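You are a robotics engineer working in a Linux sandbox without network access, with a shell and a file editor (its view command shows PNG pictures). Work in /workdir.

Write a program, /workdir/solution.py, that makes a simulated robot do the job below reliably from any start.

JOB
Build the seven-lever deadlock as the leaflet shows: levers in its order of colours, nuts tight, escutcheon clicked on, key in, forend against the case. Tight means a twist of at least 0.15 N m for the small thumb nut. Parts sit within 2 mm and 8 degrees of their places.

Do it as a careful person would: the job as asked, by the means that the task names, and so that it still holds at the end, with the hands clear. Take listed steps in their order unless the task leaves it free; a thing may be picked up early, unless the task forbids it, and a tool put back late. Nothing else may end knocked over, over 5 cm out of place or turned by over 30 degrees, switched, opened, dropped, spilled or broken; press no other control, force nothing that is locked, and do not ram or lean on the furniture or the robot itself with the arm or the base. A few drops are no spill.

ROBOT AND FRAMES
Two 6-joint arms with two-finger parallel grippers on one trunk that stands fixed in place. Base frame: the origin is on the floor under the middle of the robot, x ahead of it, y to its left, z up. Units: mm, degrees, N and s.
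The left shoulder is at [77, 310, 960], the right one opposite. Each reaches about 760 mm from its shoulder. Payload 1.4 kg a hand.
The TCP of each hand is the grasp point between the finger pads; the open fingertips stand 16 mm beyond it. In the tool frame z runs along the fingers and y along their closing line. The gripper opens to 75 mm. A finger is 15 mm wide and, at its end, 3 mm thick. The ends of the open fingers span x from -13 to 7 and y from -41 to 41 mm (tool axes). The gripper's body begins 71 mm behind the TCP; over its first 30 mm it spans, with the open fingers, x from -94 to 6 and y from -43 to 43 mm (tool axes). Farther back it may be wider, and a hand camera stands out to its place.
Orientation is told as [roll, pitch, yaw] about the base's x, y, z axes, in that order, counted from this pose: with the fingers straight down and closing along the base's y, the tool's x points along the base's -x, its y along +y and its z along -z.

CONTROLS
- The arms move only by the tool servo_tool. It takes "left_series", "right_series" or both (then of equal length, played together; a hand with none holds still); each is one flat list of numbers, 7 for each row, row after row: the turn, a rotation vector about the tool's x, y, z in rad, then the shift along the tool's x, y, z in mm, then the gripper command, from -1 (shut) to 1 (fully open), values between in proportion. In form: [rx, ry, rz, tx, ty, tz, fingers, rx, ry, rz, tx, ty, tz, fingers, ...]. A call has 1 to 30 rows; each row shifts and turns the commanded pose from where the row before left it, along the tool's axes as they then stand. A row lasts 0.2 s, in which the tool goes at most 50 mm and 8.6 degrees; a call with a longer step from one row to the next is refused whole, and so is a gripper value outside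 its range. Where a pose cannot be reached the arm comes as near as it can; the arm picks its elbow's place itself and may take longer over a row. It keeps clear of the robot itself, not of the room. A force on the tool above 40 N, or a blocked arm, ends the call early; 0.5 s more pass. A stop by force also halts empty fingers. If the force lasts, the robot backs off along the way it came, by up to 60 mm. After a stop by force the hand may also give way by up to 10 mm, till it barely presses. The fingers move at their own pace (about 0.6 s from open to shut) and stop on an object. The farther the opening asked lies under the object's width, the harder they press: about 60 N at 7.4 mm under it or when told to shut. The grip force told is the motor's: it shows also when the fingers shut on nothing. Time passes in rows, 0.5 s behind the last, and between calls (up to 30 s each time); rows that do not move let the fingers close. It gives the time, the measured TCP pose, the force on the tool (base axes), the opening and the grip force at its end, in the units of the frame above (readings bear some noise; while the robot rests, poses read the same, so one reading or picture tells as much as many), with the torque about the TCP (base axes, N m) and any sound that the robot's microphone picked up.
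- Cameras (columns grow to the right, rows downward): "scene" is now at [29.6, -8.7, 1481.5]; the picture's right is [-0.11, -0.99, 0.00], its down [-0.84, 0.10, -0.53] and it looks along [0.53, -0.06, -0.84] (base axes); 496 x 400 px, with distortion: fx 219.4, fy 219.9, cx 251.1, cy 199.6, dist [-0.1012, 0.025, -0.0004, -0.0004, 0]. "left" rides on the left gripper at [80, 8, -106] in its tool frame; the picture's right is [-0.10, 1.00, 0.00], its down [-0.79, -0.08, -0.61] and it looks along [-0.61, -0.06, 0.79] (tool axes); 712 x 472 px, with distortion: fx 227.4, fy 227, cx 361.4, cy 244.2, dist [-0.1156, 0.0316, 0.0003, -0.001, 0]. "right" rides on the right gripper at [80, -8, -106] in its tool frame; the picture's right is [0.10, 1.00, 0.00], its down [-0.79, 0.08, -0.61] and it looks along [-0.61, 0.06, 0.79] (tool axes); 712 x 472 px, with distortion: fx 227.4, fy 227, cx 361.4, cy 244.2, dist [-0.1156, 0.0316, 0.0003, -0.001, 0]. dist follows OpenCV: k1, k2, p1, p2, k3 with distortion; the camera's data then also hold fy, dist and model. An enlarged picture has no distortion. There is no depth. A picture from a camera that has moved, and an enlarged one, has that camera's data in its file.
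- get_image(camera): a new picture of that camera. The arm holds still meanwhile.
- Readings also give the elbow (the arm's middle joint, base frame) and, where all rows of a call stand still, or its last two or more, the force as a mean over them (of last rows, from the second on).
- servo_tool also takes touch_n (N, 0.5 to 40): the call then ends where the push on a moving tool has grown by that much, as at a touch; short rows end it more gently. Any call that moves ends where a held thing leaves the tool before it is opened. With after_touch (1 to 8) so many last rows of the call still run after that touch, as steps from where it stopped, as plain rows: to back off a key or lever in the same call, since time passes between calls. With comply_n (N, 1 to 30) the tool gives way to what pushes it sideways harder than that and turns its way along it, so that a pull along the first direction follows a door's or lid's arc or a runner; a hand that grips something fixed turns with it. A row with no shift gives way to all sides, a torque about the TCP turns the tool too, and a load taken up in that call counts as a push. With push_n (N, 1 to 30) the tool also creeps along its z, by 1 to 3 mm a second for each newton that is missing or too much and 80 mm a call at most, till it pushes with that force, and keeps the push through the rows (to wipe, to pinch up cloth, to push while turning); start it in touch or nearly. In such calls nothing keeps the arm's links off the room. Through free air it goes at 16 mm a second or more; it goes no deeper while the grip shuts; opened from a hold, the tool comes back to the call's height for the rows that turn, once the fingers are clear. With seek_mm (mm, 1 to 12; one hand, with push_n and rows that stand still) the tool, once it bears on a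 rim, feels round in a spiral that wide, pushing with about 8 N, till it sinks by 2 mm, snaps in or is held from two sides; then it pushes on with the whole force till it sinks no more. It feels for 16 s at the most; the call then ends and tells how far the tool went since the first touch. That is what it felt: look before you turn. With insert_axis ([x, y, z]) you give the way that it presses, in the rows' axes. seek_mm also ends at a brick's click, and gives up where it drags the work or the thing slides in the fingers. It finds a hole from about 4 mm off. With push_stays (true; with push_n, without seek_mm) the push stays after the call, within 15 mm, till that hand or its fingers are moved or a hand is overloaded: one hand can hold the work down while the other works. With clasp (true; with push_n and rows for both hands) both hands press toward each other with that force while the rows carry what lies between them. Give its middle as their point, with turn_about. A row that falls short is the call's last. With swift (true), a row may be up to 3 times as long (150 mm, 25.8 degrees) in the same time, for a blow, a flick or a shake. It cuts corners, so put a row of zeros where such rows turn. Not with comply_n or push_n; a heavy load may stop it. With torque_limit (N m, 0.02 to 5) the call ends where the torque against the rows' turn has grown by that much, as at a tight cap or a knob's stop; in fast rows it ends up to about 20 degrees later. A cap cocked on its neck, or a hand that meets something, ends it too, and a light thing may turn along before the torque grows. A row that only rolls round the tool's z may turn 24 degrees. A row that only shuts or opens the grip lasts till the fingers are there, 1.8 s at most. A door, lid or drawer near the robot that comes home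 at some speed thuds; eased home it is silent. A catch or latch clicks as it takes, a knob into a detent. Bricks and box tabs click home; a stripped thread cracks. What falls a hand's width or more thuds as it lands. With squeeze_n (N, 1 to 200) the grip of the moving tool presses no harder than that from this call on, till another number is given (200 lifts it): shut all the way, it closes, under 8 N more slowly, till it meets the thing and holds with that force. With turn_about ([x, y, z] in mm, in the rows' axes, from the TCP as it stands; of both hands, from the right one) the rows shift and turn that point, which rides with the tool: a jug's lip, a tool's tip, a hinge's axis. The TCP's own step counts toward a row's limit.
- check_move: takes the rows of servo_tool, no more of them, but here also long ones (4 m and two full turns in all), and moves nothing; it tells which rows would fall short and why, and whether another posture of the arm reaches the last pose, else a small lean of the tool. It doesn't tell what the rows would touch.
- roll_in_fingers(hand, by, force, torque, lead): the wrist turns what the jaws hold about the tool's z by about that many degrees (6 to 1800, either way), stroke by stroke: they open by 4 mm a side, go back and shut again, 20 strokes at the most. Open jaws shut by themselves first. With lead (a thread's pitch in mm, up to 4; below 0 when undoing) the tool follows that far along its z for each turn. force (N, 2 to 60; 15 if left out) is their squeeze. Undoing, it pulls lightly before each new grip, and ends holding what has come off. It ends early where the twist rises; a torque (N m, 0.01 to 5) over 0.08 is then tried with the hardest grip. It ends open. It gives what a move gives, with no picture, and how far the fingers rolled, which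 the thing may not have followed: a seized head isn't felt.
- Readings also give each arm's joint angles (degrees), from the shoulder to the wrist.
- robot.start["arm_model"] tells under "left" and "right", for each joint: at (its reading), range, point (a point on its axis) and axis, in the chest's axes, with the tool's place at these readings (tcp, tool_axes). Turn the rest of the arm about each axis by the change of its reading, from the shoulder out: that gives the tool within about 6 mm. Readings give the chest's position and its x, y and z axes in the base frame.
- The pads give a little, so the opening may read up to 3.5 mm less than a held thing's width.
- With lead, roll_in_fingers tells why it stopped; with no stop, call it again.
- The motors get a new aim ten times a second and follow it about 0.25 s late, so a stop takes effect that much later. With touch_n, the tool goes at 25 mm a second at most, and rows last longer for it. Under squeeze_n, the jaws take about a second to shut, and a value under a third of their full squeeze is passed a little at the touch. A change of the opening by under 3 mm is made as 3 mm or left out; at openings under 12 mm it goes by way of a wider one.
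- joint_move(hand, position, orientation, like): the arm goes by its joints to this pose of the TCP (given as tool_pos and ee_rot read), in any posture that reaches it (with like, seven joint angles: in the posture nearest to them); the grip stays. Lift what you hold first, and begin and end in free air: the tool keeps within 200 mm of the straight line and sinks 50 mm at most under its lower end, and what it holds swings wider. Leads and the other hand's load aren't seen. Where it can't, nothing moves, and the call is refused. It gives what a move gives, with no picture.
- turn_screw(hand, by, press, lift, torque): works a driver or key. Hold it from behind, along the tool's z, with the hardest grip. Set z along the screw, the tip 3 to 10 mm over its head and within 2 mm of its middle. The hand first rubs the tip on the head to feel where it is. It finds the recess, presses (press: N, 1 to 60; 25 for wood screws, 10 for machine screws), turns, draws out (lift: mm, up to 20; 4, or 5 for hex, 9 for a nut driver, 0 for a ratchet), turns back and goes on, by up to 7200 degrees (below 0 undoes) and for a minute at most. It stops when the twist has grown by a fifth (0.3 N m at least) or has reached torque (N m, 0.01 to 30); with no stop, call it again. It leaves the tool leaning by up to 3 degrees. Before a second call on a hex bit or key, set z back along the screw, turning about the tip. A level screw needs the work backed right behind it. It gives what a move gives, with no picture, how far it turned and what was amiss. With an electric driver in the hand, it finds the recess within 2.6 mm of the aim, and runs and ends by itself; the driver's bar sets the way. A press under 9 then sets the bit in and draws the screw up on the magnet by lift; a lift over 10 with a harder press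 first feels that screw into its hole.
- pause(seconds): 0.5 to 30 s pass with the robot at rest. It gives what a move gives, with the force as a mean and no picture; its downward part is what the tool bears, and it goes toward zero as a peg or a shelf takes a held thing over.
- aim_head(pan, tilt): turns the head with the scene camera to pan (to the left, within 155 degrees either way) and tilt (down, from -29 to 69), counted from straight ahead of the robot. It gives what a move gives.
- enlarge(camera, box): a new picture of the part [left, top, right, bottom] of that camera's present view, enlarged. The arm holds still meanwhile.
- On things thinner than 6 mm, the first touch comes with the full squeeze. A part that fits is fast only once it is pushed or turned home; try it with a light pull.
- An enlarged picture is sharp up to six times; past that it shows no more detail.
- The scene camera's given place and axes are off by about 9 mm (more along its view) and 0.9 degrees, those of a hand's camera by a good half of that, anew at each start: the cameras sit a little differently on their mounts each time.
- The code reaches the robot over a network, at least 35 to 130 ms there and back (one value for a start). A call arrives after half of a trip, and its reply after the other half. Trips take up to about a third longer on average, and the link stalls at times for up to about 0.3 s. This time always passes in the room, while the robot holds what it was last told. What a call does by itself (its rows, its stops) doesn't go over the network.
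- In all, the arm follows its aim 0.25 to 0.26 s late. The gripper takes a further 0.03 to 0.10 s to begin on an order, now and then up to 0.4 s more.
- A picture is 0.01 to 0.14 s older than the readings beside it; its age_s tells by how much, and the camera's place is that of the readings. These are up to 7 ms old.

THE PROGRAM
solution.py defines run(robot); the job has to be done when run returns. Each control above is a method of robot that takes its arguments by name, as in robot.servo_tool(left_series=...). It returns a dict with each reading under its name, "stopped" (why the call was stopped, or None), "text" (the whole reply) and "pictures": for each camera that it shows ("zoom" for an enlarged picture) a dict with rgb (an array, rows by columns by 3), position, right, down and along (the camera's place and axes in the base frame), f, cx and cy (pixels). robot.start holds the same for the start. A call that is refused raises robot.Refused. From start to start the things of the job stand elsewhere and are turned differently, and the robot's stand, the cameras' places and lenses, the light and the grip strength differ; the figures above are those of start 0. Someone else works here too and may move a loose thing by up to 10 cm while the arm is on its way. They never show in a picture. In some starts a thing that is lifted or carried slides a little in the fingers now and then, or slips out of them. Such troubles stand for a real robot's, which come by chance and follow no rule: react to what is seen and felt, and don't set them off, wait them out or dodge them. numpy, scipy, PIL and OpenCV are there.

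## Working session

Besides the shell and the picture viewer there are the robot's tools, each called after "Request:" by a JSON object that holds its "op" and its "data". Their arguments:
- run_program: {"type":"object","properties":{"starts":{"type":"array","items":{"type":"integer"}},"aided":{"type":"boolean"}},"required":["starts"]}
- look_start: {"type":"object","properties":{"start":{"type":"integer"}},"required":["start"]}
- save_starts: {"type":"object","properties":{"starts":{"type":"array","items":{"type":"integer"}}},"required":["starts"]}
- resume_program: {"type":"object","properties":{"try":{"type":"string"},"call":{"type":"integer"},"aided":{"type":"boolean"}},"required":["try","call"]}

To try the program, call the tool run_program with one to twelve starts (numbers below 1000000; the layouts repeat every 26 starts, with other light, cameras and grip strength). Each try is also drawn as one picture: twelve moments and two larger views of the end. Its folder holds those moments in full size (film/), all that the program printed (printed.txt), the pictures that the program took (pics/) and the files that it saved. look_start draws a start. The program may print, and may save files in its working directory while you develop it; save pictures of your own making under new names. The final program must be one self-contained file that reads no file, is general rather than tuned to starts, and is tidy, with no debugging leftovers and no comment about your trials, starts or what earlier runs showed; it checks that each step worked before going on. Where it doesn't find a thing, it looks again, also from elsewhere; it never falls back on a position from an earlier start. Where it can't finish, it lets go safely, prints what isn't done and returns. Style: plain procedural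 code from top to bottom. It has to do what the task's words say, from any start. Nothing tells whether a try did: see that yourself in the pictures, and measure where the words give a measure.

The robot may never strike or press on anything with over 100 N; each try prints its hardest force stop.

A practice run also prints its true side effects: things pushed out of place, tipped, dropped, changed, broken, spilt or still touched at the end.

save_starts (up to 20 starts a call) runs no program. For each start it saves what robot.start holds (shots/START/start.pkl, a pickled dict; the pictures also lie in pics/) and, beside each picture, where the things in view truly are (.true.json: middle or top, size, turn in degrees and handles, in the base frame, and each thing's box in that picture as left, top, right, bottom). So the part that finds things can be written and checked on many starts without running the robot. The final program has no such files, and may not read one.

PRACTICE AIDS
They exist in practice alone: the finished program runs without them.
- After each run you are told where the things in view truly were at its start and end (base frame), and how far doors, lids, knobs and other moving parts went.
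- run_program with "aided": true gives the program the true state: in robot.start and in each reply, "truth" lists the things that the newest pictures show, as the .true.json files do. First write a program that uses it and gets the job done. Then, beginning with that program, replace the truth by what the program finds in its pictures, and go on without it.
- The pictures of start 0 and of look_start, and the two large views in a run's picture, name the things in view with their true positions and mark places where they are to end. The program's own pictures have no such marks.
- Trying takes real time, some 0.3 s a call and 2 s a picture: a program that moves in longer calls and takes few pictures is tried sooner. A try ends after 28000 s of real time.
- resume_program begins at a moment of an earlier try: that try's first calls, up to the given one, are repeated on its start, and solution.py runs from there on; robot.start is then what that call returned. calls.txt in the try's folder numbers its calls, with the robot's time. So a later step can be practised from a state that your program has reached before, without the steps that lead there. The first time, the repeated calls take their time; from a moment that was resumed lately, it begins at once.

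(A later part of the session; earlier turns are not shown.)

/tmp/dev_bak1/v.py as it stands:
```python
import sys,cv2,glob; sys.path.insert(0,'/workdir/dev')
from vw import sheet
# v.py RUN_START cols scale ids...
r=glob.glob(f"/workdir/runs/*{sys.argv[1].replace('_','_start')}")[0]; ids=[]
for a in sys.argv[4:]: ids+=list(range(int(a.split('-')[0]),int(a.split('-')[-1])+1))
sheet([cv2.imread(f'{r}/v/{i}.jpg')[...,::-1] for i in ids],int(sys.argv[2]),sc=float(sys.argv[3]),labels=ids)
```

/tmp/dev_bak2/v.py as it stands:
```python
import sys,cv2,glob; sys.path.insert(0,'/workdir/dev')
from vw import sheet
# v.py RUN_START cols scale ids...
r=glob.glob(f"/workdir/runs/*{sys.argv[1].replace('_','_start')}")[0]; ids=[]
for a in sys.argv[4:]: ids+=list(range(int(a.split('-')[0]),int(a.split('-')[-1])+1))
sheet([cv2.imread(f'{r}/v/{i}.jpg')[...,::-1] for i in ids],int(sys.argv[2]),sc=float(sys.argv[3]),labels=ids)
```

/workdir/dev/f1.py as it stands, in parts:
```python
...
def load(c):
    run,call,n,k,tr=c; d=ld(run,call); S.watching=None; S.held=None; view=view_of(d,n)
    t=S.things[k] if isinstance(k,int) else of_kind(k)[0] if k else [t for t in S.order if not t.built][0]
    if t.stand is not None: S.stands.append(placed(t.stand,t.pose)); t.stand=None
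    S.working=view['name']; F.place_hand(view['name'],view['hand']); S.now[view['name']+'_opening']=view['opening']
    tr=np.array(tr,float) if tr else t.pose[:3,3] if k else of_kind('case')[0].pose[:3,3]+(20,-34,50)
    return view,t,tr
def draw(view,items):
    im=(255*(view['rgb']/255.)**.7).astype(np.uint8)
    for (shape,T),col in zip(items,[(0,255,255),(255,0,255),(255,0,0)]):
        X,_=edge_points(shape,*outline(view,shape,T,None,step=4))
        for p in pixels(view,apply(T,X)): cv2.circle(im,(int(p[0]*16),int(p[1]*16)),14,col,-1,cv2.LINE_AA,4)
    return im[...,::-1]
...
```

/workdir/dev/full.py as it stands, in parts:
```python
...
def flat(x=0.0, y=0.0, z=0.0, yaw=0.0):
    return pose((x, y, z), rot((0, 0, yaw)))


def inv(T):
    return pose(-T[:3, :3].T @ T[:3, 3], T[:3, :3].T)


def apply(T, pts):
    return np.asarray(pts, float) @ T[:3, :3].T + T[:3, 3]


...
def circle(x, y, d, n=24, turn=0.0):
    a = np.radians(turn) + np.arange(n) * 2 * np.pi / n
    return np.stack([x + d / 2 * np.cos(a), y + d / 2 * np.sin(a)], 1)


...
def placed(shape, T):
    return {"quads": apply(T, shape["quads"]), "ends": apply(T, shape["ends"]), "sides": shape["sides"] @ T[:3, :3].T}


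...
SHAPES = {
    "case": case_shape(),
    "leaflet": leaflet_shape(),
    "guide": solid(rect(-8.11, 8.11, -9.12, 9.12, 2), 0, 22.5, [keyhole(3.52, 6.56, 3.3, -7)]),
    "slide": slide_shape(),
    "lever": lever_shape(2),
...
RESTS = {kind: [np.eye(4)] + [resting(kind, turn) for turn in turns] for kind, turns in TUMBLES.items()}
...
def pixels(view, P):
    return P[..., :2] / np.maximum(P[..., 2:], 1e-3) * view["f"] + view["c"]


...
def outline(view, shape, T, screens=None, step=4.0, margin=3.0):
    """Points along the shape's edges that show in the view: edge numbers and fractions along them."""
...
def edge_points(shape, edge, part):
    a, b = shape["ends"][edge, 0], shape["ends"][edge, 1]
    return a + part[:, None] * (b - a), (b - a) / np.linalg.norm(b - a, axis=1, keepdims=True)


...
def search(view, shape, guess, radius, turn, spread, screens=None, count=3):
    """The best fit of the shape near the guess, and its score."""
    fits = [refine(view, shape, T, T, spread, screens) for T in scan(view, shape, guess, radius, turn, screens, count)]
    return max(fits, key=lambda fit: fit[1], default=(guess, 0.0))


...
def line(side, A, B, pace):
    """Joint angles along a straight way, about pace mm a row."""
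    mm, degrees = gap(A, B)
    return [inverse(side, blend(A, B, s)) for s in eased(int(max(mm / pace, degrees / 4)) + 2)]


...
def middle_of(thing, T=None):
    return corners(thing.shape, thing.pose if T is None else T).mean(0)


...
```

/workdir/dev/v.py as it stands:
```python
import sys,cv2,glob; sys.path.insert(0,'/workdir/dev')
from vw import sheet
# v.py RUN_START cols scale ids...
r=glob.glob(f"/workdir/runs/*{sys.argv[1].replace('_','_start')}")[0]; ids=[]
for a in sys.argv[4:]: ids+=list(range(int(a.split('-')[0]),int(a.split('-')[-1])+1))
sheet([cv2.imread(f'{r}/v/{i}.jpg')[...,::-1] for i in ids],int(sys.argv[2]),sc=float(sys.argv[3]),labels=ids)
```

```bash
cd /workdir/dev; cat lg.sh; grep -v " lock \|sight\|CHECKP\|at grip\|gripped\|let go\| peck" ../runs/036_start2/log.txt | cut -c1-190 | head -120
```

```text
#!/bin/bash
# lg.sh RUN [grep -v pattern]
f=$(ls -d /workdir/runs/*${1/_/_start})/log.txt
grep -vE "${2:- lock | in hand }" $f | cut -d' ' -f1,3- | cut -c1-${3:-130}
55 102s v17 TUMBLE guide 1
57 109s v18 locate guide (0.59 0.80) [1.0 -1.7 -2.1|0.1 -0.2 -179.4]
57 109s v18 TUMBLE guide 1
59 114s v19 locate guide (0.88) [-0.5 -2.4 -4.0|0.8 0.3 -0.8]
67 134s v20 in hand guide 0.82 [0.1 -1.5 0.1|1.5 0.4 -0.1]
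72 151s v20 set down guide [-0.7 2.1 0.0|-0.4 0.0 -0.5]
75 155s v20 plan guide right [0.0 8.2 17.1|94.2 94.2 -49.0] 1.09 inf 34 [299.7 -31.1 741.0|1.1 8.6 164.8]
77 172s v21 locate guide (0.95) [-0.1 4.0 -4.3|0.2 -0.4 -0.3]
89 210s v21 set down guide [-4.2 -1.3 2.2|0.0 -1.0 -0.4]
92 214s v21 plan guide right [-0.4 0.0 28.0|180.0 -0.0 0.0] 0.00 0.01 36 None
95 223s v22 locate guide (0.82) [-1.3 0.0 -2.7|-0.0 -0.5 -1.6]
95 223s v22 plan guide left [0.0 0.4 28.0|127.3 -127.3 -0.0] 0.00 0.00 34 None
98 235s v23 locate guide (0.89) [-3.1 0.9 0.6|-0.2 -0.0 -0.6]
103 242s v24 in hand guide 0.82 [-0.2 0.1 3.5|-0.4 1.2 0.1]
105 249s v25 in hand guide 0.80 [0.0 -0.1 0.1|0.1 -0.0 0.2]
107 253s v26 in hand guide 0.81 [0.0 0.1 -0.1|0.0 -0.0 0.0]
109 257s v27 in hand guide 0.79 [-0.0 -0.0 0.0|-0.0 -0.0 0.1]
109 257s v27 before release 0 (-1.10 0.41)
114 263s v28 seated guide 0.95 0.95 [-0.3 -0.2 -0.9|-0.1 -0.2 -0.4]
114 263s v28 plan slide right [-5.5 -6.8 26.1|-100.8 100.8 41.8] 10.59 0.16 22.90 None
117 275s v29 locate slide (0.81) [-0.9 1.5 2.3|0.3 -0.2 0.0]
123 287s v30 in hand slide 0.72 [-0.2 -0.1 0.5|0.8 -0.3 -0.2]
125 295s v30 INJECT slide -40
125 295s v30 SLIPPED slide [345.0 37.6 818.2|-9.3 3.6 -66.0]
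132 307s v31 lying slide ()
132 307s v31 lying slide ((0.48 3.07 [353.0 53.1 801.1|92.5 63.4 83.4]))
135 347s v32 confirm slide [353.0 53.1 801.1|92.5 63.4 83.4] ()
152 363s v33 lying slide ((0.84 7.43 [228.1 1.8 741.3|0.1 -0.0 -60.7]) (0.48 3.03 [799.2 -101.4 750.4|-89.9 4.4 -4.3]))
154 393s v34 confirm slide [228.1 1.8 741.3|0.1 -0.0 -60.7] ((0.77 7.03 [230.5 -0.6 741.4|0.3 0.2 -60.7]) (0.77 7.03 [230.6 -0.6 741.4|0.3 0.2 -60.7]))
154 393s v34 found again slide [230.5 -0.6 740.0|0.0 0.0 -60.7] False
154 393s v34 TRUTH slide [230.5  -0.6 751.2] -60.66 0.00 [[[235.0, 4.0, 751.0], -60.0, 0]]
154 393s v34 plan slide right [52.8 -0.0 18.8|-170.2 0.0 58.6] 5.76 2.63 43.60 None
157 408s v35 locate slide (0.75) [-3.7 -1.9 -1.4|0.0 -0.5 0.5]
162 416s v36 in hand slide 0.69 [0.4 -0.3 0.7|0.1 -0.6 0.3]
164 419s v37 in hand slide 0.71 [0.9 0.1 0.1|-0.1 -0.4 0.0]
166 423s v38 in hand slide 0.72 [0.2 0.1 0.1|-0.0 0.0 -0.0]
168 427s v39 in hand slide 0.74 [0.2 -0.0 0.0|0.1 -0.0 0.0]
169 430s v39 sink 0 20.45 12.06 1.93 (0.30 0.00 -0.90)
170 432s v39 sink 0 12.06 4.31 1.68 (1.20 1.50 -1.30)
170 432s v39 before release 8.04 (4.31 1.68)
175 437s v40 seated slide 0.80 0.80 [-0.1 0.2 0.0|-0.0 0.3 0.3]
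175 437s v40 plan key right [-0.0 -2.5 68.8|-118.1 118.1 17.7] 0.68 0.00 21.70 None
177 444s v41 locate key (0.75 0.70) [0.7 1.4 -2.7|-0.5 -0.5 0.0]
185 462s v41 INJECT key 70
185 462s v41 SLIPPED key [481.9 -87.7 774.8|-1.0 1.0 -77.2]
192 474s v42 lying key ((0.59 3.48 [479.3 -79.3 739.0|-43.5 -82.2 -43.5]) (0.50 2.65 [475.8 -81.3 742.1|-91.3 51.9 91.2]) (0.39 1.73 [488.7 -71.0 741.7|-101.5 41.0 101.5]))
194 480s v43 confirm key [479.3 -79.3 739.0|-43.5 -82.2 -43.5] ()
194 480s v43 lying key ((0.59 3.48 [479.3 -79.3 739.0|-43.5 -82.2 -43.5]) (0.69 2.89 [489.2 -59.0 766.1|6.8 135.0 106.5]) (0.50 2.65 [475.8 -81.3 742.1|-91.3 51.9 91.2]))
196 501s v44 confirm key [489.2 -59.0 766.1|6.8 135.0 106.5] ()
212 515s v45 lying key ((0.51 2.77 [434.5 -87.3 759.4|-41.2 -81.2 -43.7]) (0.58 2.69 [770.9 5.0 749.6|66.5 -68.0 -71.7]) (0.50 2.57 [432.6 -88.4 757.5|-89.7 46.3 95.2]))
214 534s v46 confirm key [434.5 -87.3 759.4|-41.2 -81.2 -43.7] ()
214 534s v46 confirm key [770.9 5.0 749.6|66.5 -68.0 -71.7] ()
214 534s v46 lying key ((0.68 3.56 [354.9 -41.3 787.9|99.4 -38.2 0.3]) (0.60 2.98 [325.2 -106.9 776.8|1.3 103.9 96.4]) (0.58 2.79 [386.6 78.0 795.4|84.4 -21.7 21.4]))
216 567s v47 confirm key [354.9 -41.3 787.9|99.4 -38.2 0.3] ()
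219 581s v48 confirm key [386.6 78.0 795.4|84.4 -21.7 21.4] ()
221 590s v49 lying key ((0.46 2.40 [439.8 -85.5 758.3|-47.7 -80.2 -38.5]) (0.39 1.78 [380.2 -91.2 757.9|-48.2 75.9 49.5]) (0.38 1.42 [405.7 -32.6 749.6|87.0 22.1 33.4]))
221 590s v49 lying key ((0.59 3.34 [493.1 -19.3 757.0|-16.0 110.8 119.3]) (0.60 3.02 [364.2 -112.4 766.7|-6.1 88.0 114.2]) (0.53 2.89 [490.6 -41.0 756.9|-16.2 110.4 120.2]))
223 615s v50 confirm key [493.1 -19.3 757.0|-16.0 110.8 119.3] ()
225 623s v51 confirm key [364.2 -112.4 766.7|-6.1 88.0 114.2] ()
227 630s v52 lying key ()
227 630s v52 lying key ((0.52 2.62 [494.6 -26.6 756.6|-25.0 106.8 112.1]) (0.53 2.59 [499.6 28.3 757.2|82.7 -31.0 21.4]) (0.51 2.52 [494.3 -35.4 755.6|-25.2 105.9 113.2]))
229 644s v53 confirm key [499.6 28.3 757.2|82.7 -31.0 21.4] ()
232 662s v54 lying key ((0.48 2.36 [527.9 -294.5 749.8|70.6 -61.2 -64.4]) (0.39 1.33 [461.2 -302.1 761.7|78.0 -64.2 76.3]))
234 666s v55 confirm key [527.9 -294.5 749.8|70.6 -61.2 -64.4] ()
234 666s v55 lying key ((0.59 2.58 [454.6 -312.5 786.9|52.6 95.6 43.7]) (0.48 2.36 [527.9 -294.5 749.8|70.6 -61.2 -64.4]) (0.54 2.33 [463.2 -310.6 787.4|53.3 96.2 42.7]))
237 691s v56 confirm key [454.6 -312.5 786.9|52.6 95.6 43.7] ()
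239 699s v57 confirm key [512.5 -279.6 785.7|19.4 -114.3 16.8] ()
241 706s v58 lying key ()
241 706s v58 lying key ((0.49 2.26 [565.1 -264.0 745.8|69.4 -7.8 19.3]) (0.44 1.91 [561.4 -261.6 757.5|87.6 -5.0 20.9]) (0.38 1.47 [567.5 -298.8 768.9|100.6 -63.2 -71.0]))
243 720s v59 confirm key [565.1 -264.0 745.8|69.4 -7.8 19.3] ()
245 732s v60 confirm key [567.5 -298.8 768.9|100.6 -63.2 -71.0] ()
248 747s v61 lying key ((0.65 3.59 [409.5 89.6 799.3|85.8 -1.6 2.2]) (0.44 1.94 [358.5 42.1 800.5|-7.0 -123.3 -130.2]))
250 755s v62 confirm key [409.5 89.6 799.3|85.8 -1.6 2.2] ()
250 755s v62 lying key ((0.59 2.78 [409.5 89.4 798.6|84.5 1.3 -1.8]) (0.58 2.74 [411.3 76.8 795.8|86.4 6.0 -7.5]) (0.59 2.63 [408.1 17.0 794.7|-23.0 -109.6 -120.1]))
252 774s v63 confirm key [411.3 76.8 795.8|86.4 6.0 -7.5] ()
255 790s v64 confirm key [400.7 221.5 767.4|60.6 78.2 -85.5] ()
258 800s v65 lying key ()
258 800s v65 lying key ((0.55 2.76 [498.7 16.0 756.2|-24.2 106.3 113.2]))
260 812s v66 confirm key [498.7 16.0 756.2|-24.2 106.3 113.2] ((0.43 1.80 [501.3 -0.7 773.1|-50.3 89.1 80.1]) (0.40 1.64 [476.3 9.0 773.3|-2.6 123.6 85.0]))
263 852s v67 lying key ()
263 852s v67 lying key ()
265 874s v68 lying key ()
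265 874s v68 lying key ((0.52 2.41 [346.1 -51.5 765.2|62.8 -26.9 -33.2]) (0.44 1.92 [343.4 -45.1 760.9|50.4 -54.4 34.1]) (0.41 1.83 [353.9 -42.5 758.1|91.2 3.1 -47.4]))
267 900s v69 confirm key [346.1 -51.5 765.2|62.8 -26.9 -33.2] ((0.42 1.64 [367.0 -72.4 772.0|89.6 55.6 -91.0]))
270 938s v70 confirm key [353.9 -42.5 758.1|91.2 3.1 -47.4] ((0.47 2.18 [341.5 -88.4 772.9|-43.5 84.8 50.6]) (0.47 2.03 [326.2 -81.2 777.6|-29.5 94.0 63.6]))
270 938s v70 found again key [341.5 -88.4 772.9|-43.5 84.8 50.6] True
270 938s v70 TRUTH key [359.1 -58.1 772.2] 161.60 91.16 []
270 938s v70 plan key right [-13.4 0.0 26.0|0.0 70.0 0.0] 2.24 inf 23.50 [260.9 -3.8 744.0|-58.1 75.7 58.1]
273 977s v71 locate key (0.29) [-7.3 -4.4 -2.3|-0.0 -1.8 2.0]
274 977s v72 locate key (0.35) [-24.4 -5.0 -7.1|-0.2 -0.7 2.3]
276 983s v73 lying key ((0.61 3.07 [366.7 -43.6 763.9|79.6 -28.2 -18.8]) (0.53 2.94 [434.9 -87.3 756.8|-45.8 -76.9 -37.4]) (0.55 2.66 [333.5 -105.4 766.1|16.4 107.4 112.5]))
279 995s v74 confirm key [366.7 -43.6 763.9|79.6 -28.2 -18.8] ()
281 1004s v75 confirm key [434.9 -87.3 756.8|-45.8 -76.9 -37.4] ((0.47 2.13 [421.0 -40.8 779.7|93.1 2.3 -46.3]) (0.48 2.09 [411.6 -49.1 760.8|66.3 6.4 40.1]))
281 1004s v75 found again key [421.0 -40.8 779.7|93.1 2.3 -46.3] True
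281 1004s v75 TRUTH key [404.4 -71.7 779.8] -28.43 89.76 [[[431.0, -55.0, 743.0], -144.0, 90]]
284 1043s v76 lying key ((0.64 3.33 [396.6 -53.4 765.5|81.7 -25.6 -19.1]) (0.50 2.31 [340.2 -98.4 767.8|29.5 110.4 114.8]) (0.46 2.06 [378.1 -88.1 766.5|24.0 109.5 113.6]))
287 1056s v77 confirm key [396.6 -53.4 765.5|81.7 -25.6 -19.1] ((0.45 2.05 [346.8 -114.0 760.6|-88.2 -56.6 -96.0]) (0.43 1.68 [376.8 -61.1 761.4|68.9 31.3 -53.9]))
287 1056s v77 found again key [346.8 -114.0 760.6|-88.2 -56.6 -96.0] True
287 1056s v77 TRUTH key [364.5 -83.8 761.5] 164.18 88.50 []
287 1056s v77 STUCK no hand can take the key to its place
287 1056s v77 plan forend right [0.0 -19.6 40.0|127.3 -127.3 -0.0] 1.00 0.30 22 None
289 1092s v78 locate forend (0.75 0.76) [0.8 -0.5 -4.4|-0.6 -0.9 0.2]
296 1105s v78 INJECT forend 0
296 1105s v78 SLIPPED forend [519.3 -327.6 765.9|0.1 -0.1 -80.9]
303 1117s v79 lying forend ((0.89 6.63 [518.5 -328.9 741.5|0.5 -0.4 -80.0]) (0.87 6.51 [518.4 -328.9 741.2|-0.6 0.5 -80.4]) (0.86 6.40 [518.5 -328.5 742.9|0.0 -0.3 -80.1]))
305 1122s v80 confirm forend [518.5 -328.9 741.5|0.5 -0.4 -80.0] ((0.86 6.53 [519.6 -327.8 745.0|-1.3 -0.7 -80.5]) (0.60 4.00 [517.3 -315.3 747.6|22.2 26.5 -77.3]))
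305 1122s v80 found again forend [519.6 -327.8 745.0|-1.3 -0.7 -80.5] True
305 1122s v80 TRUTH forend [ 519.6 -327.4  762. ] -80.51 1.36 [[[528.0, -320.0, 763.0], -80.0, 0]]
305 1122s v80 plan forend right [0.0 -19.6 40.0|127.3 -127.3 -0.0] 1.00 0.30 22 None
307 1158s v81 locate forend (0.72) [1.9 -4.2 -1.3|-1.9 0.1 0.3]
316 1180s v81 INJECT forend 60
316 1180s v81 SLIPPED forend [506.4 -278.5 763.5|-2.6 0.8 -81.9]
323 1191s v82 lying forend ((0.80 6.46 [511.1 -280.8 738.9|-0.8 -0.9 -81.5]) (0.88 6.32 [512.5 -330.9 745.8|-3.2 5.3 -79.7]) (0.71 5.50 [511.1 -280.8 738.9|-0.9 0.8 98.5]))
325 1198s v83 confirm forend [511.1 -280.8 738.9|-0.8 -0.9 -81.5] ((0.71 5.76 [510.1 -280.3 736.3|-1.0 -0.7 -81.8]) (0.70 5.71 [510.1 -280.5 736.4|-1.0 -0.5 -81.7]))
325 1198s v83 found again forend [510.1 -280.3 740.0|0.0 0.0 -81.8] False
325 1198s v83 TRUTH forend [ 510.1 -280.3  757. ] -81.83 0.00 [[[519.0, -272.0, 757.0], -81.0, 0]]
325 1198s v83 plan forend right [0.0 -19.6 40.0|127.3 -127.3 -0.0] 1.00 0.30 22 None
327 1209s v84 locate forend (0.74) [-1.2 -1.5 -1.0|-0.0 -0.6 0.2]
332 1222s v84 watch left 90 (0.27 [400.0 247.9 880.0|118.6 108.9 -26.3])
335 1228s v86 in hand forend 0.80 [0.0 1.7 -0.6|-1.1 -0.5 0.1]
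```

```bash
cd /workdir/dev; grep -v " lock \|sight\|at grip\|gripped\|let go\| peck" ../runs/036_start9/log.txt | cut -c1-230 | sed -n '/plan lever/,/Traceback/p'
```

```text
100 185s v33 plan lever left [-0.0 -6.2 14.7|-114.0 114.0 24.2] 1.12 5.53 75 None
103 197s v34 locate lever (0.77) [-6.7 3.2 -9.2|-0.7 0.0 0.6]
103 197s v34 plan lever left [-0.0 -6.2 14.7|-114.0 114.0 24.2] 1.12 5.53 75 None
105 198s v35 locate lever (0.77) [-1.5 -0.6 -9.0|-0.7 0.1 0.3]
111 209s v36 in hand lever 0.75 [0.1 3.6 -0.2|-0.5 -0.3 0.7]
113 212s v36 INJECT lever 25
113 212s v36 SLIPPED lever [414.6 131.1 774.3|-2.2 3.3 -143.7]
116 217s v36 CHECKPOINT lost real 184
120 223s v37 lying lever ((0.90 6.40 [415.1 135.4 752.5|3.9 -1.0 -144.3]) (0.79 5.45 [415.1 135.5 755.9|-54.0 167.8 -1.1]) (0.50 2.86 [373.3 202.6 769.5|12.2 -5.9 -155.8]))
123 234s v38 confirm lever [415.1 135.4 752.5|3.9 -1.0 -144.3] ((0.66 3.98 [410.4 133.0 753.1|-2.0 -3.1 -143.7]) (0.55 3.22 [409.7 131.6 755.2|-2.1 -6.6 -143.0]))
123 234s v38 found again lever [410.4 133.0 753.1|-2.0 -3.1 -143.7] True
123 234s v38 TRUTH lever [410.4 133.  754.4] -143.77 2.76 [[[392.0, 142.0, 759.0], -143.0, 0], [[390.0, 104.0, 759.0], -158.0, 0]]
123 234s v38 CHECKPOINT found real 206
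123 234s v38 CHECKPOINT lost real 208
126 256s v39 lying lever ((0.90 6.43 [416.0 135.2 752.7|4.6 -1.2 -144.1]) (0.81 5.69 [415.9 135.3 756.0|-54.2 167.2 -0.4]) (0.60 3.76 [371.3 202.1 764.1|14.2 -3.6 -157.4]))
128 262s v40 confirm lever [416.0 135.2 752.7|4.6 -1.2 -144.1] ()
130 268s v41 confirm lever [371.3 202.1 764.1|14.2 -3.6 -157.4] ()
130 268s v41 lying lever ((0.90 6.43 [416.0 135.2 752.7|4.6 -1.2 -144.1]) (0.81 5.69 [415.9 135.3 756.0|-54.2 167.2 -0.4]) (0.74 5.05 [416.7 136.8 759.7|10.9 7.0 -142.7]))
132 280s v42 confirm lever [417.2 138.6 765.3|11.9 23.2 -138.5] ((0.79 5.03 [413.1 134.8 750.7|-1.6 0.3 -144.4]))
132 280s v42 found again lever [413.1 134.8 750.7|-1.6 0.3 -144.4] True
132 280s v42 TRUTH lever [413.2 134.8 752. ] -144.40 1.25 [[[392.0, 142.0, 759.0], -143.0, 0], [[390.0, 104.0, 759.0], -158.0, 0]]
132 280s v42 CHECKPOINT found real 254
Traceback (most recent call last):
```

```bash
cd /workdir/dev; python3 - <<'E'
import glob,re,numpy as np
for r in sorted(glob.glob('../runs/03[246]_*')):
    L=open(r+'/log.txt').read().split('\n'); d={'left':[],'right':[]}; side=None
    for a,b in zip(L,L[1:]):
        if ' plan ' in a and ' locate ' in b:
            v=[float(x) for x in re.search(r'\[([^|]*)\|',b).group(1).split()]
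            if float(re.search(r'\(([\d.]+)',b).group(1))>.5: d[a.split()[5]].append(v)
    print(r[8:],*[f"{s} z {np.min(v,0)[2]:.0f}..{np.max(v,0)[2]:.0f} xy {np.linalg.norm(np.array(v)[:,:2],axis=1).max():.0f}" for s,v in d.items() if v],sep='\t')
E
python3 v.py 36_2 3 0.7 42 43 44 32 74 75
```

```text
032_start13	left z -0..2 xy 4	right z -4..-1 xy 4
032_start18	left z -2..-0 xy 4	right z -3..1 xy 3
032_start19	right z -2..-2 xy 4
032_start28	right z -2..-2 xy 1
032_start3	left z -1..2 xy 5	right z -1..-0 xy 4
032_start34	left z -1..1 xy 4	right z -4..1 xy 4
032_start36	left z -3..-1 xy 5	right z -3..2 xy 5
032_start37	right z -3..-3 xy 2
032_start5	left z -2..3 xy 3	right z -5..-2 xy 4
032_start7	right z -3..-3 xy 4
034_start13	left z -1..3 xy 4	right z -3..-2 xy 5
034_start14	left z -1..-1 xy 3	right z -2..-1 xy 6
034_start15	left z -1..2 xy 3	right z -3..-0 xy 3
034_start17	left z -2..-1 xy 3	right z -2..-0 xy 3
034_start19	left z -2..1 xy 5	right z -5..1 xy 4
034_start28	left z -2..3 xy 4	right z -3..4 xy 4
034_start3	left z -2..1 xy 6	right z -2..-1 xy 5
034_start36	left z -3..-1 xy 5	right z -4..0 xy 7
034_start37	left z -3..-0 xy 4	right z -3..2 xy 3
034_start4	left z -3..-2 xy 2	right z -4..4 xy 2
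034_start6	left z -5..-1 xy 6	right z -2..2 xy 6
034_start7	left z -2..2 xy 3	right z -3..-0 xy 5
036_start2	left z 1..1 xy 3	right z -4..2 xy 5
036_start9	left z -9..-9 xy 7	right z -3..-1 xy 4
```

View /workdir/pics/m.png

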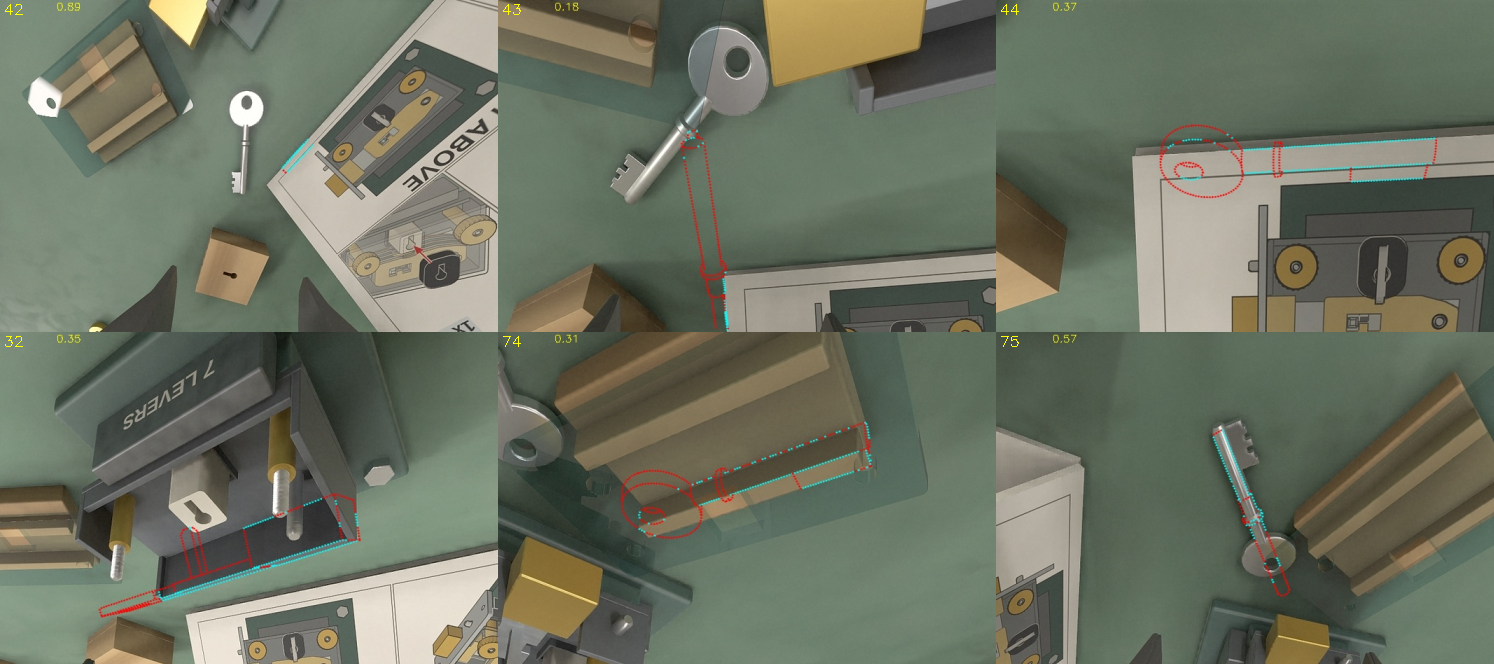

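```bash
cd /workdir/dev; grep "CHECKPOINT" ../runs/036_start2/log.txt | cut -d' ' -f1,5 | tr '\n' ' '; cat > f4.py <<'E'
from f1 import *
ims=[]
for n in (42,43,75):
    view,t,tr=load(('36_2',190,n,'key',(423,-63,743))); t.shape=SHAPES['key']; C=inv(view['pose'])
    best=max(((*search(view,placed(t.shape,R),C@flat(423,-63,740),50,180,(2,2,5,5,5,6),None,6),R) for R in RESTS['key'][1:3]),key=lambda f:f[1])
    T=best[0]@best[2]; W=view['pose']@T; print(n,best[1],W[:3,3],middle_of(t,W),view['pose'][:3,3])
    K=np.array([[view['f'],0,view['c'][0]],[0,view['f'],view['c'][1]],[0,0,1]]); s=16
    H=K@T[:3,[2,1,3]]@np.array([[1/s,0,-8],[0,1/s,-15],[0,0,1]])
    im=cv2.warpPerspective(np.ascontiguousarray(draw(view,[])),H,(86*s,30*s),flags=cv2.WARP_INVERSE_MAP|cv2.INTER_CUBIC)
    X,_=edge_points(t.shape,*outline(view,t.shape,T,None,step=2)); uv=cv2.perspectiveTransform(pixels(view,apply(T,X))[None],np.linalg.inv(H))[0]
    for p in uv: cv2.circle(im,(int(p[0]),int(p[1])),1,(0,0,255),-1)
    for z in range(0,76,5): cv2.line(im,((z+8)*s,0),((z+8)*s,10),(0,255,255)); cv2.putText(im,str(z),((z+8)*s+2,20),0,.4,(0,255,255))
    ims.append(im)
cv2.imwrite('/workdir/pics/m.png',np.vstack(ims))
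E
python3 f4.py; grep -h -A12 '"deadlock key"' ../shots/0/pics/*scene*.true.json | tr -d ' \n' | cut -c1-400
```

```text
55 ready 75 step 114 step 128 lost 154 found 175 step 188 lost 270 found 274 lost 281 found 281 lost 287 found 287 step 299 lost 305 found 319 lost 325 found 367 step 369 step 369 step 369 lost 374 found 374 step 388 step 388 step 405 lost 409 found 409 step 42 0.574025291314799 [479.3 -79.1 739.5] [459.6 -50.2 739.4] [441.2 -37.1 980.8]
43 0.5544891386868547 [444.7 -87.4 741. ] [424.5 -58.9 741.7] [356.  -24.5 882.7]
75 0.5506377905190887 [444.4 -87.2 740.7] [423.9 -58.8 740.6] [ 444.5 -159.6  903.3]
{"time_s":0.0,"things":[{"name":"deadlockslide","centre":[428.0,-296.0,751.0],"size":[107.0,26.0,23.0],"yaw":108.0,"tilt":0,"foot_top_z":[740.0,763.0],"box":[303,202,330,217]},{"name":"keyguide","centre":[450.0,-3.0,751.0],"size":[16.0,18.0,22.0],"yaw":-79.0,"tilt":0,"foot_top_z":[740.0,762.0],"box":[239,206,244,214]},{"name":"deadlocklever","centre":[428.0,257.0,759.0],"size":[62.0,24.0,3.0],"yaw
```

View /workdir/pics/m.png

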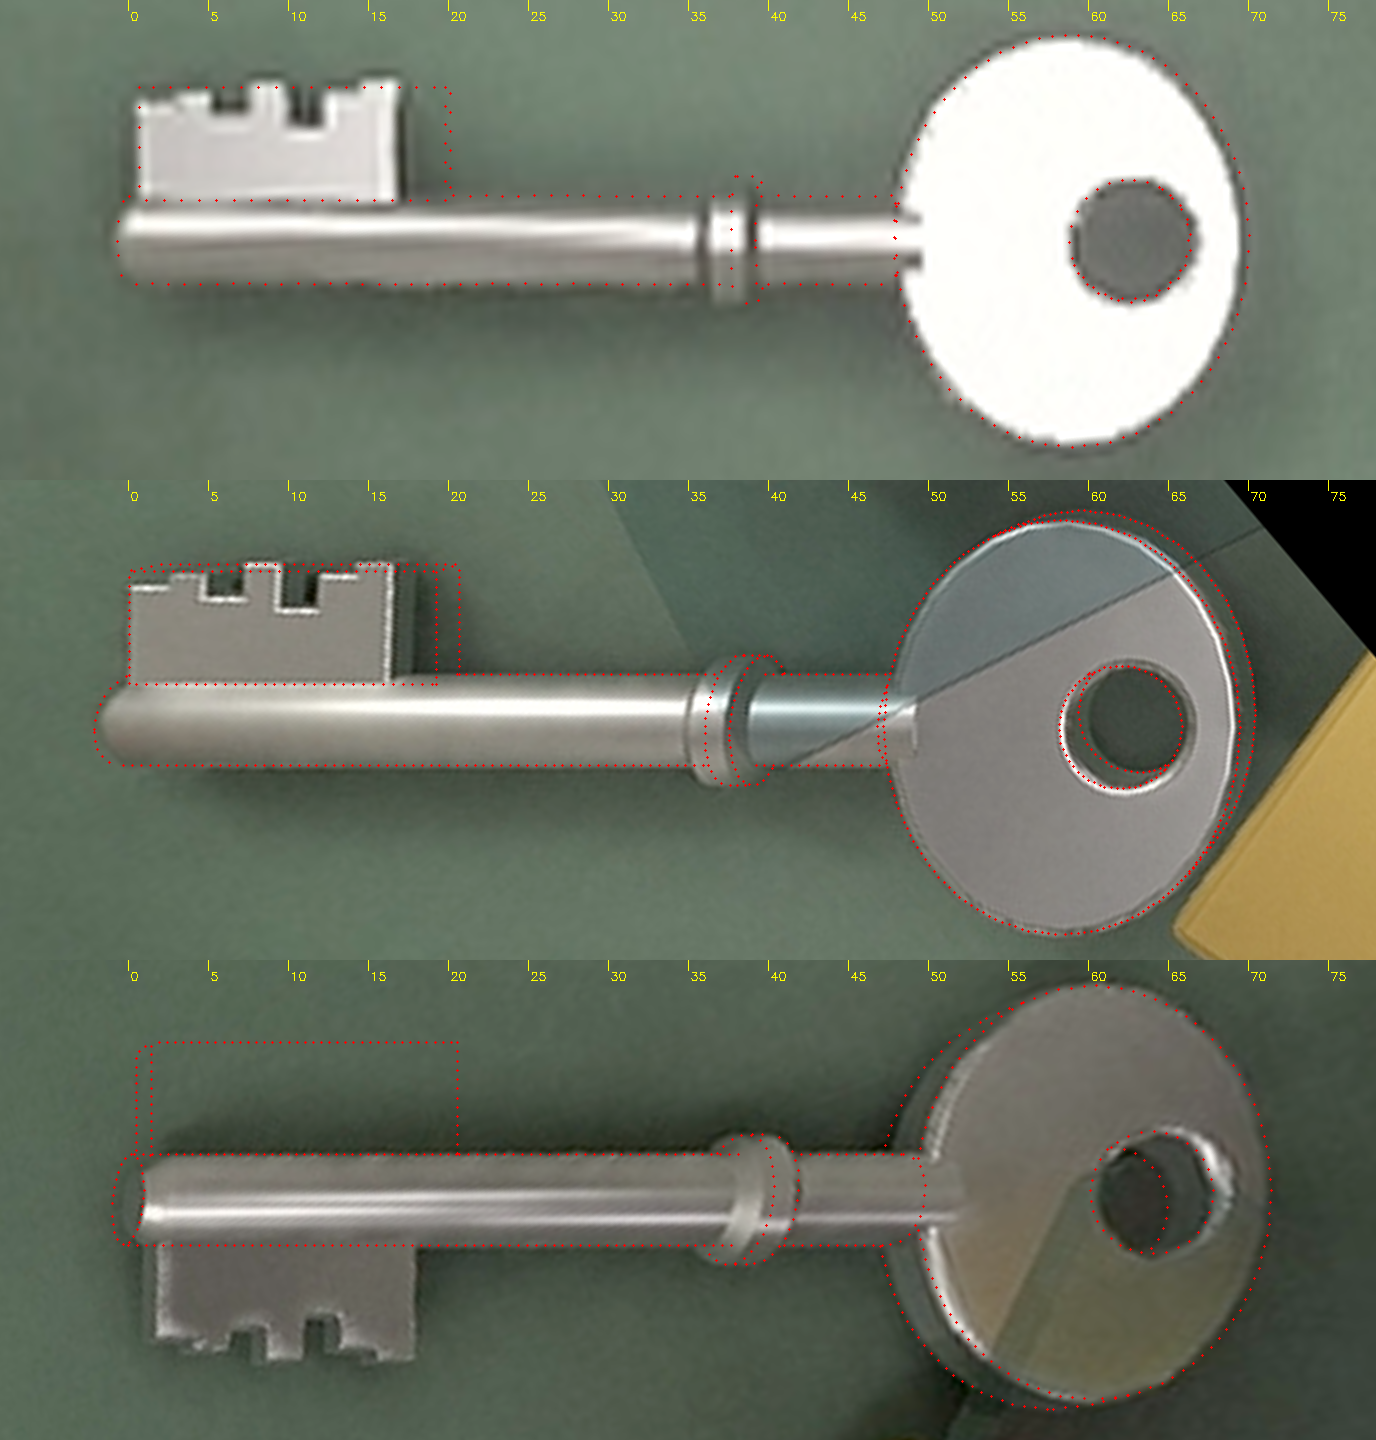

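```bash
cd /workdir/dev; wc -l kin.py shape.py parts.py see.py act.py plan.py look.py grasp.py fit.py job.py; cat parts.py
```

```text
   129 kin.py
    96 shape.py
   150 parts.py
   201 see.py
   199 act.py
   143 plan.py
   499 look.py
   307 grasp.py
   378 fit.py
    92 job.py
  2194 total
from shape import *

# ---------------------------------------------------------------- the kit
# Each part's frame lies under its middle, with the axes that it has in the lock.
# The lock's frame lies on the table under the case: x runs toward the bolt, y toward the levers.
TABLE = 740.0
FLOOR, RIM, LEVER, TAIL, COVER = 25.0, 48.0, 2.62, 3.5, 4.0
PIVOT, POCKET, STUDS = (-32.0, 10.0), (-4.0, -15.0), ((-39.0, -17.0), (36.0, -16.0))
PIVOT_TOP, STUD_TOP = 51.4, 63.1
KEYHOLE = keyhole(3.4, 6.55, 3.3, -7.2)
SHEET = rect(-210, 210, 0, 297)
PANEL_X, PANEL_Y, PANEL_W, PANEL_H = -200.7, 8.6, 66.9, 86.0
BELLIES = ((1.2, 6.5), (2.1, 7.5), (2.9, 9.0), (3.6, 10.3), (4.3, 11.0))


def upright(shape):
    """Stands a shape that was drawn lying down on edge: its x, y and z become y, z and x."""
    return placed(shape, pose(R=[[0, 0, 1], [1, 0, 0], [0, 1, 0]]))


def case_shape():
    x, y = POCKET
    wall = [(-50, -29), (-47.24, -29), (-47.24, 26.24), (47.24, 26.24), (47.24, 23.57), (50, 23.57), (50, 29), (-50, 29)]
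    return join(cushion(-65.9, 43.4, -51.27, 51.27, -0.5, 7.6, 2.15),
                *[solid(circle(-56.24, side * 41.12, 12, 6, -7.5), 7, 11.36) for side in (-1, 1)],
                block(-41.87, 31.84, -38.6, -29.35, 7, 28.9), block(-41.87, 31.84, 29.35, 38.6, 7, 28.9),
                block(-46, 37.5, -28.1, 28.1, 7, 21.8), block(-50, 50, -29, 29, 21.8, FLOOR),
                solid(wall, FLOOR, 47.6), block(-47.24, 47.24, -29, -26.24, FLOOR, 33.5), block(47.24, 50, -29, -3.4, FLOOR, 47.6),
                solid(rect(x - 10, x + 10, y - 11.1, y + 11.1), FLOOR, FLOOR + 3, [rect(x - 8.55, x + 8.55, y - 9.5, y + 9.5)]),
                pin(*PIVOT, 6, FLOOR, PIVOT_TOP, 4.16, 1.92), upright(pin(-16.8, 35.5, 4, 50, 59, 2.4, 1.6)),
                *[solid(circle(*stud, 9.07), FLOOR, RIM) for stud in STUDS], *[pin(*stud, 5, RIM, STUD_TOP, 3, 1.2) for stud in STUDS])


def lever_shape(cut):
    depth, half = BELLIES[cut]
    belly = [(5 + half * t, -12 + depth * (1 - t * t)) for t in np.linspace(-1, 1, 7)]
    edge = [(-31, 5.8), (-31, -5.8), (-25, -9), (-14, -12), *belly, (30, -12), (31, -10.5), (31, 9), (27, 12), (-14, 12), (-25, 9)]
    low, high = 0.95 * (cut - 2) - 2, 0.95 * (cut - 2) + 2
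    gate = [(3.8, -4), (9.6, -4), (9.6, low), (14, low), (14, -4), (19.8, -4), (19.8, 4), (14, 4), (14, high), (9.6, high), (9.6, 4), (3.8, 4)]
    return solid(edge, 0, LEVER, [circle(-23, 0, 6.5), gate])


def slide_shape():
    tail = [(-53.5, -10), (-22.6, -10), (-22.6, -6), (-12.3, -6), (-12.3, -10), (22.75, -10), (22.75, 10), (-53.5, 10)]
    stump = [(z, rect(-5.5 - r, -5.5 + r, -r, r)) for z, r in ((TAIL, 2.43), (20.8, 2.43), (22.4, 1.45))]
    return join(solid(tail, 0, TAIL, [rect(-49, -35.45, -3.5, 3.5)]), loft(stump), block(22.75, 53.5, -12.85, 12.85, 0, 13.3))


def cover_shape():
    x, y = POCKET
    holes = [circle(*PIVOT, 6.6), rect(x - 7.4, x + 7.4, y - 9.85, y + 9.85), *[circle(*stud, 5.8) for stud in STUDS]]
    return solid(rect(-50, 50, -29, 29, 2), 0, COVER, holes)


def key_shape():
    bow = circle(0, 0, 2, 32) * (12.8, 11) + (0, 59)
    return join(solid(circle(0, 0, 5.5), 0, 48), block(-1.2, 1.2, -9.5, -2.5, 1, 20), solid(circle(0, 0, 7.9), 38, 39.5),
                upright(solid(bow, -1.85, 1.85, [circle(0, 62.6, 7.6)])))


def forend_shape():
    holes = [rect(-3.5, 23.5, 6, 21.5), circle(-17, 17, 6.2), circle(-37, 17, 4.8), circle(37, 17, 4.8)]
    return upright(solid(rect(-44, 44, 0, 34, 3), -2, 2, holes))


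def leaflet_shape():
    """The leaflet's sheet, in its own plane, with the lines between its panels."""
    xs, ys = PANEL_X + PANEL_W * np.arange(7), PANEL_Y + PANEL_H * np.arange(4)
    lines = [[(xs[0], y), (xs[-1], y)] for y in ys] + [[(x, ys[int(k in (3, 5))]), (x, ys[-1])] for k, x in enumerate(xs)]
    lines += list(zip(SHEET, np.roll(SHEET, -1, 0)))
    strips = [np.c_[rect(-210, 210, y, y + 9), np.full(4, -0.5)] for y in range(0, 297, 9)]
    return {"quads": np.array(strips), "ends": np.pad(np.array(lines), ((0, 0), (0, 0), (0, 1))),
            "sides": np.tile([(0, 0, 1.0), (0, 0, -1.0)], (len(lines), 1, 1))}


def finger_shape():
    levels = ((-48, -66, 6.5, 1.5, 23), (-32, -46, 6.5, 1.0, 16.2), (-10.6, -27.8, 6.5, 0.2, 7.2), (7, -12.9, 6.5, 0, 3.85),
              (15.16, -5.6, 6.16, 0, 2.5), (16, -3.05, 5, 0.64, 2.3))
    return loft([(z, rect(back, front, inner, outer)) for z, back, front, inner, outer in levels], foot=False)


def fingers(opening):
    """Both fingers in the tool's frame."""
    one = placed(SHAPES["finger"], flat(y=opening / 2))
    other = placed(one, np.diag([1.0, -1, 1, 1]))
    return {**join(one, {**other, "quads": other["quads"][:, ::-1]}), "crease": -2}


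def socket(outline, height, hole):
    """A stand with a hole that a part stands in; only its outer edges are sought in pictures."""
    hollow = join(solid(outline, -6, 0), solid(outline, 0, height, [hole]))
    return {**solid(outline, -6, height), "quads": hollow["quads"]}


def resting(kind, turn):
    """A part's pose, turned so, on a level top with its middle over the origin."""
    points = apply(pose(R=rot(turn)), SHAPES[kind]["quads"]).reshape(-1, 3)
    return pose(-np.r_[points[:, :2].min(0) / 2 + points[:, :2].max(0) / 2, points[:, 2].min()], rot(turn))


SHAPES = {
    "case": case_shape(),
    "leaflet": leaflet_shape(),
    "guide": solid(rect(-8.11, 8.11, -9.12, 9.12, 2), 0, 22.5, [keyhole(3.52, 6.56, 3.3, -7)]),
    "slide": slide_shape(),
    "lever": lever_shape(2),
    "cover": cover_shape(),
    "nut": join(loft([(2.75, circle(0, 0, 20.3, 48)), (11, circle(0, 0, 19.95, 48))], [circle(0, 0, 5.4)]), solid(circle(0, 0, 12), 0, 2.75)),
    "escutcheon": join(solid(rect(-10.8, 10.8, -13.3, 13.3, 6.7), 4, 12, [KEYHOLE]), solid(rect(-7, 7, -9.3, 9.3, 1.5), 0, 4, [KEYHOLE])),
    "key": key_shape(),
    "forend": forend_shape(),
    "finger": finger_shape(),
}
# The turns in which a part may come to lie when it falls, and all its rests: upright, and turned so.
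SIDES = [(90, 0, 0), (-90, 0, 0), (0, 90, 0), (0, -90, 0)]
TUMBLES = {
    "guide": SIDES,
    "slide": [*SIDES[:2], (142, 0, 0), (-142, 0, 0)],
    "lever": [(180, 0, 0)],
    "cover": [(180, 0, 0)],
    "nut": [SIDES[0], (180, 0, 0)],
    "escutcheon": [*SIDES, (180, 0, 0)],
    "key": [*SIDES[2:], (87, 0, 0)],
    "forend": SIDES[2:],
}
RESTS = {kind: [np.eye(4)] + [resting(kind, turn) for turn in turns] for kind, turns in TUMBLES.items()}
# What some of the parts rest on at first, in the part's frame, and how high it holds them.
STANDS = {
    "lever": (18.0, plain(join(block(-29, 29, -31, 31, -18, -8), block(-20, -14, -31, 31, -8, 0), block(14, 20, -31, 31, -8, 0)))),
    "cover": (18.0, join(block(-35, 35, -27, 27, -18, -8), block(-35, 35, -17.9, -12.1, -8, 0), block(-35, 35, 12.1, 17.9, -8, 0))),
    "key": (6.0, socket(rect(-30, 30, -31.5, 24.5), 21.7, rect(-6, 6, -13, 6))),
    "forend": (6.0, socket(rect(-22, 22, -52, 52), 7.8, rect(-5, 5, -48, 48))),
}
# Flat outlines by which each kind is searched for on the whole top.
MARKS = {
    "case": SHAPES["case"],
    "guide": solid(rect(-8, 8, -9, 9, 2), 21.5, 22, [keyhole(3.5, 6.5, 3.3, -7)]),
    "slide": solid(rect(-53.5, 22.75, -10, 10), 3, TAIL, [rect(-49, -35.5, -3.5, 3.5)]),
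    "lever": SHAPES["lever"],
    "cover": STANDS["cover"][1],
    "nut": solid(circle(0, 0, 20), 10.5, 11, [circle(0, 0, 5.4)]),
    "escutcheon": solid(rect(-10.8, 10.8, -13.3, 13.3, 6.7), 11.5, 12, [KEYHOLE]),
    "key": block(-30, 30, -31.5, 24.5, 21.2, 21.7),
    "forend": block(-22, 22, -52, 52, 7.3, 7.8),
}
# The guide stands loose in its pocket: the fingers keep out of this room round it.
GUIDE_ROOM = block(-10, 10, -11, 11, 0, 23.3)
# The trunk that carries the arms, and the head's mast.
TRUNK_X, TRUNK_Z = 166.0, 893.0
ROBOT = plain(join(block(-100, TRUNK_X, -410, 410, 800, TRUNK_Z), block(-100, 70, -50, 50, 893, 1300)))
```

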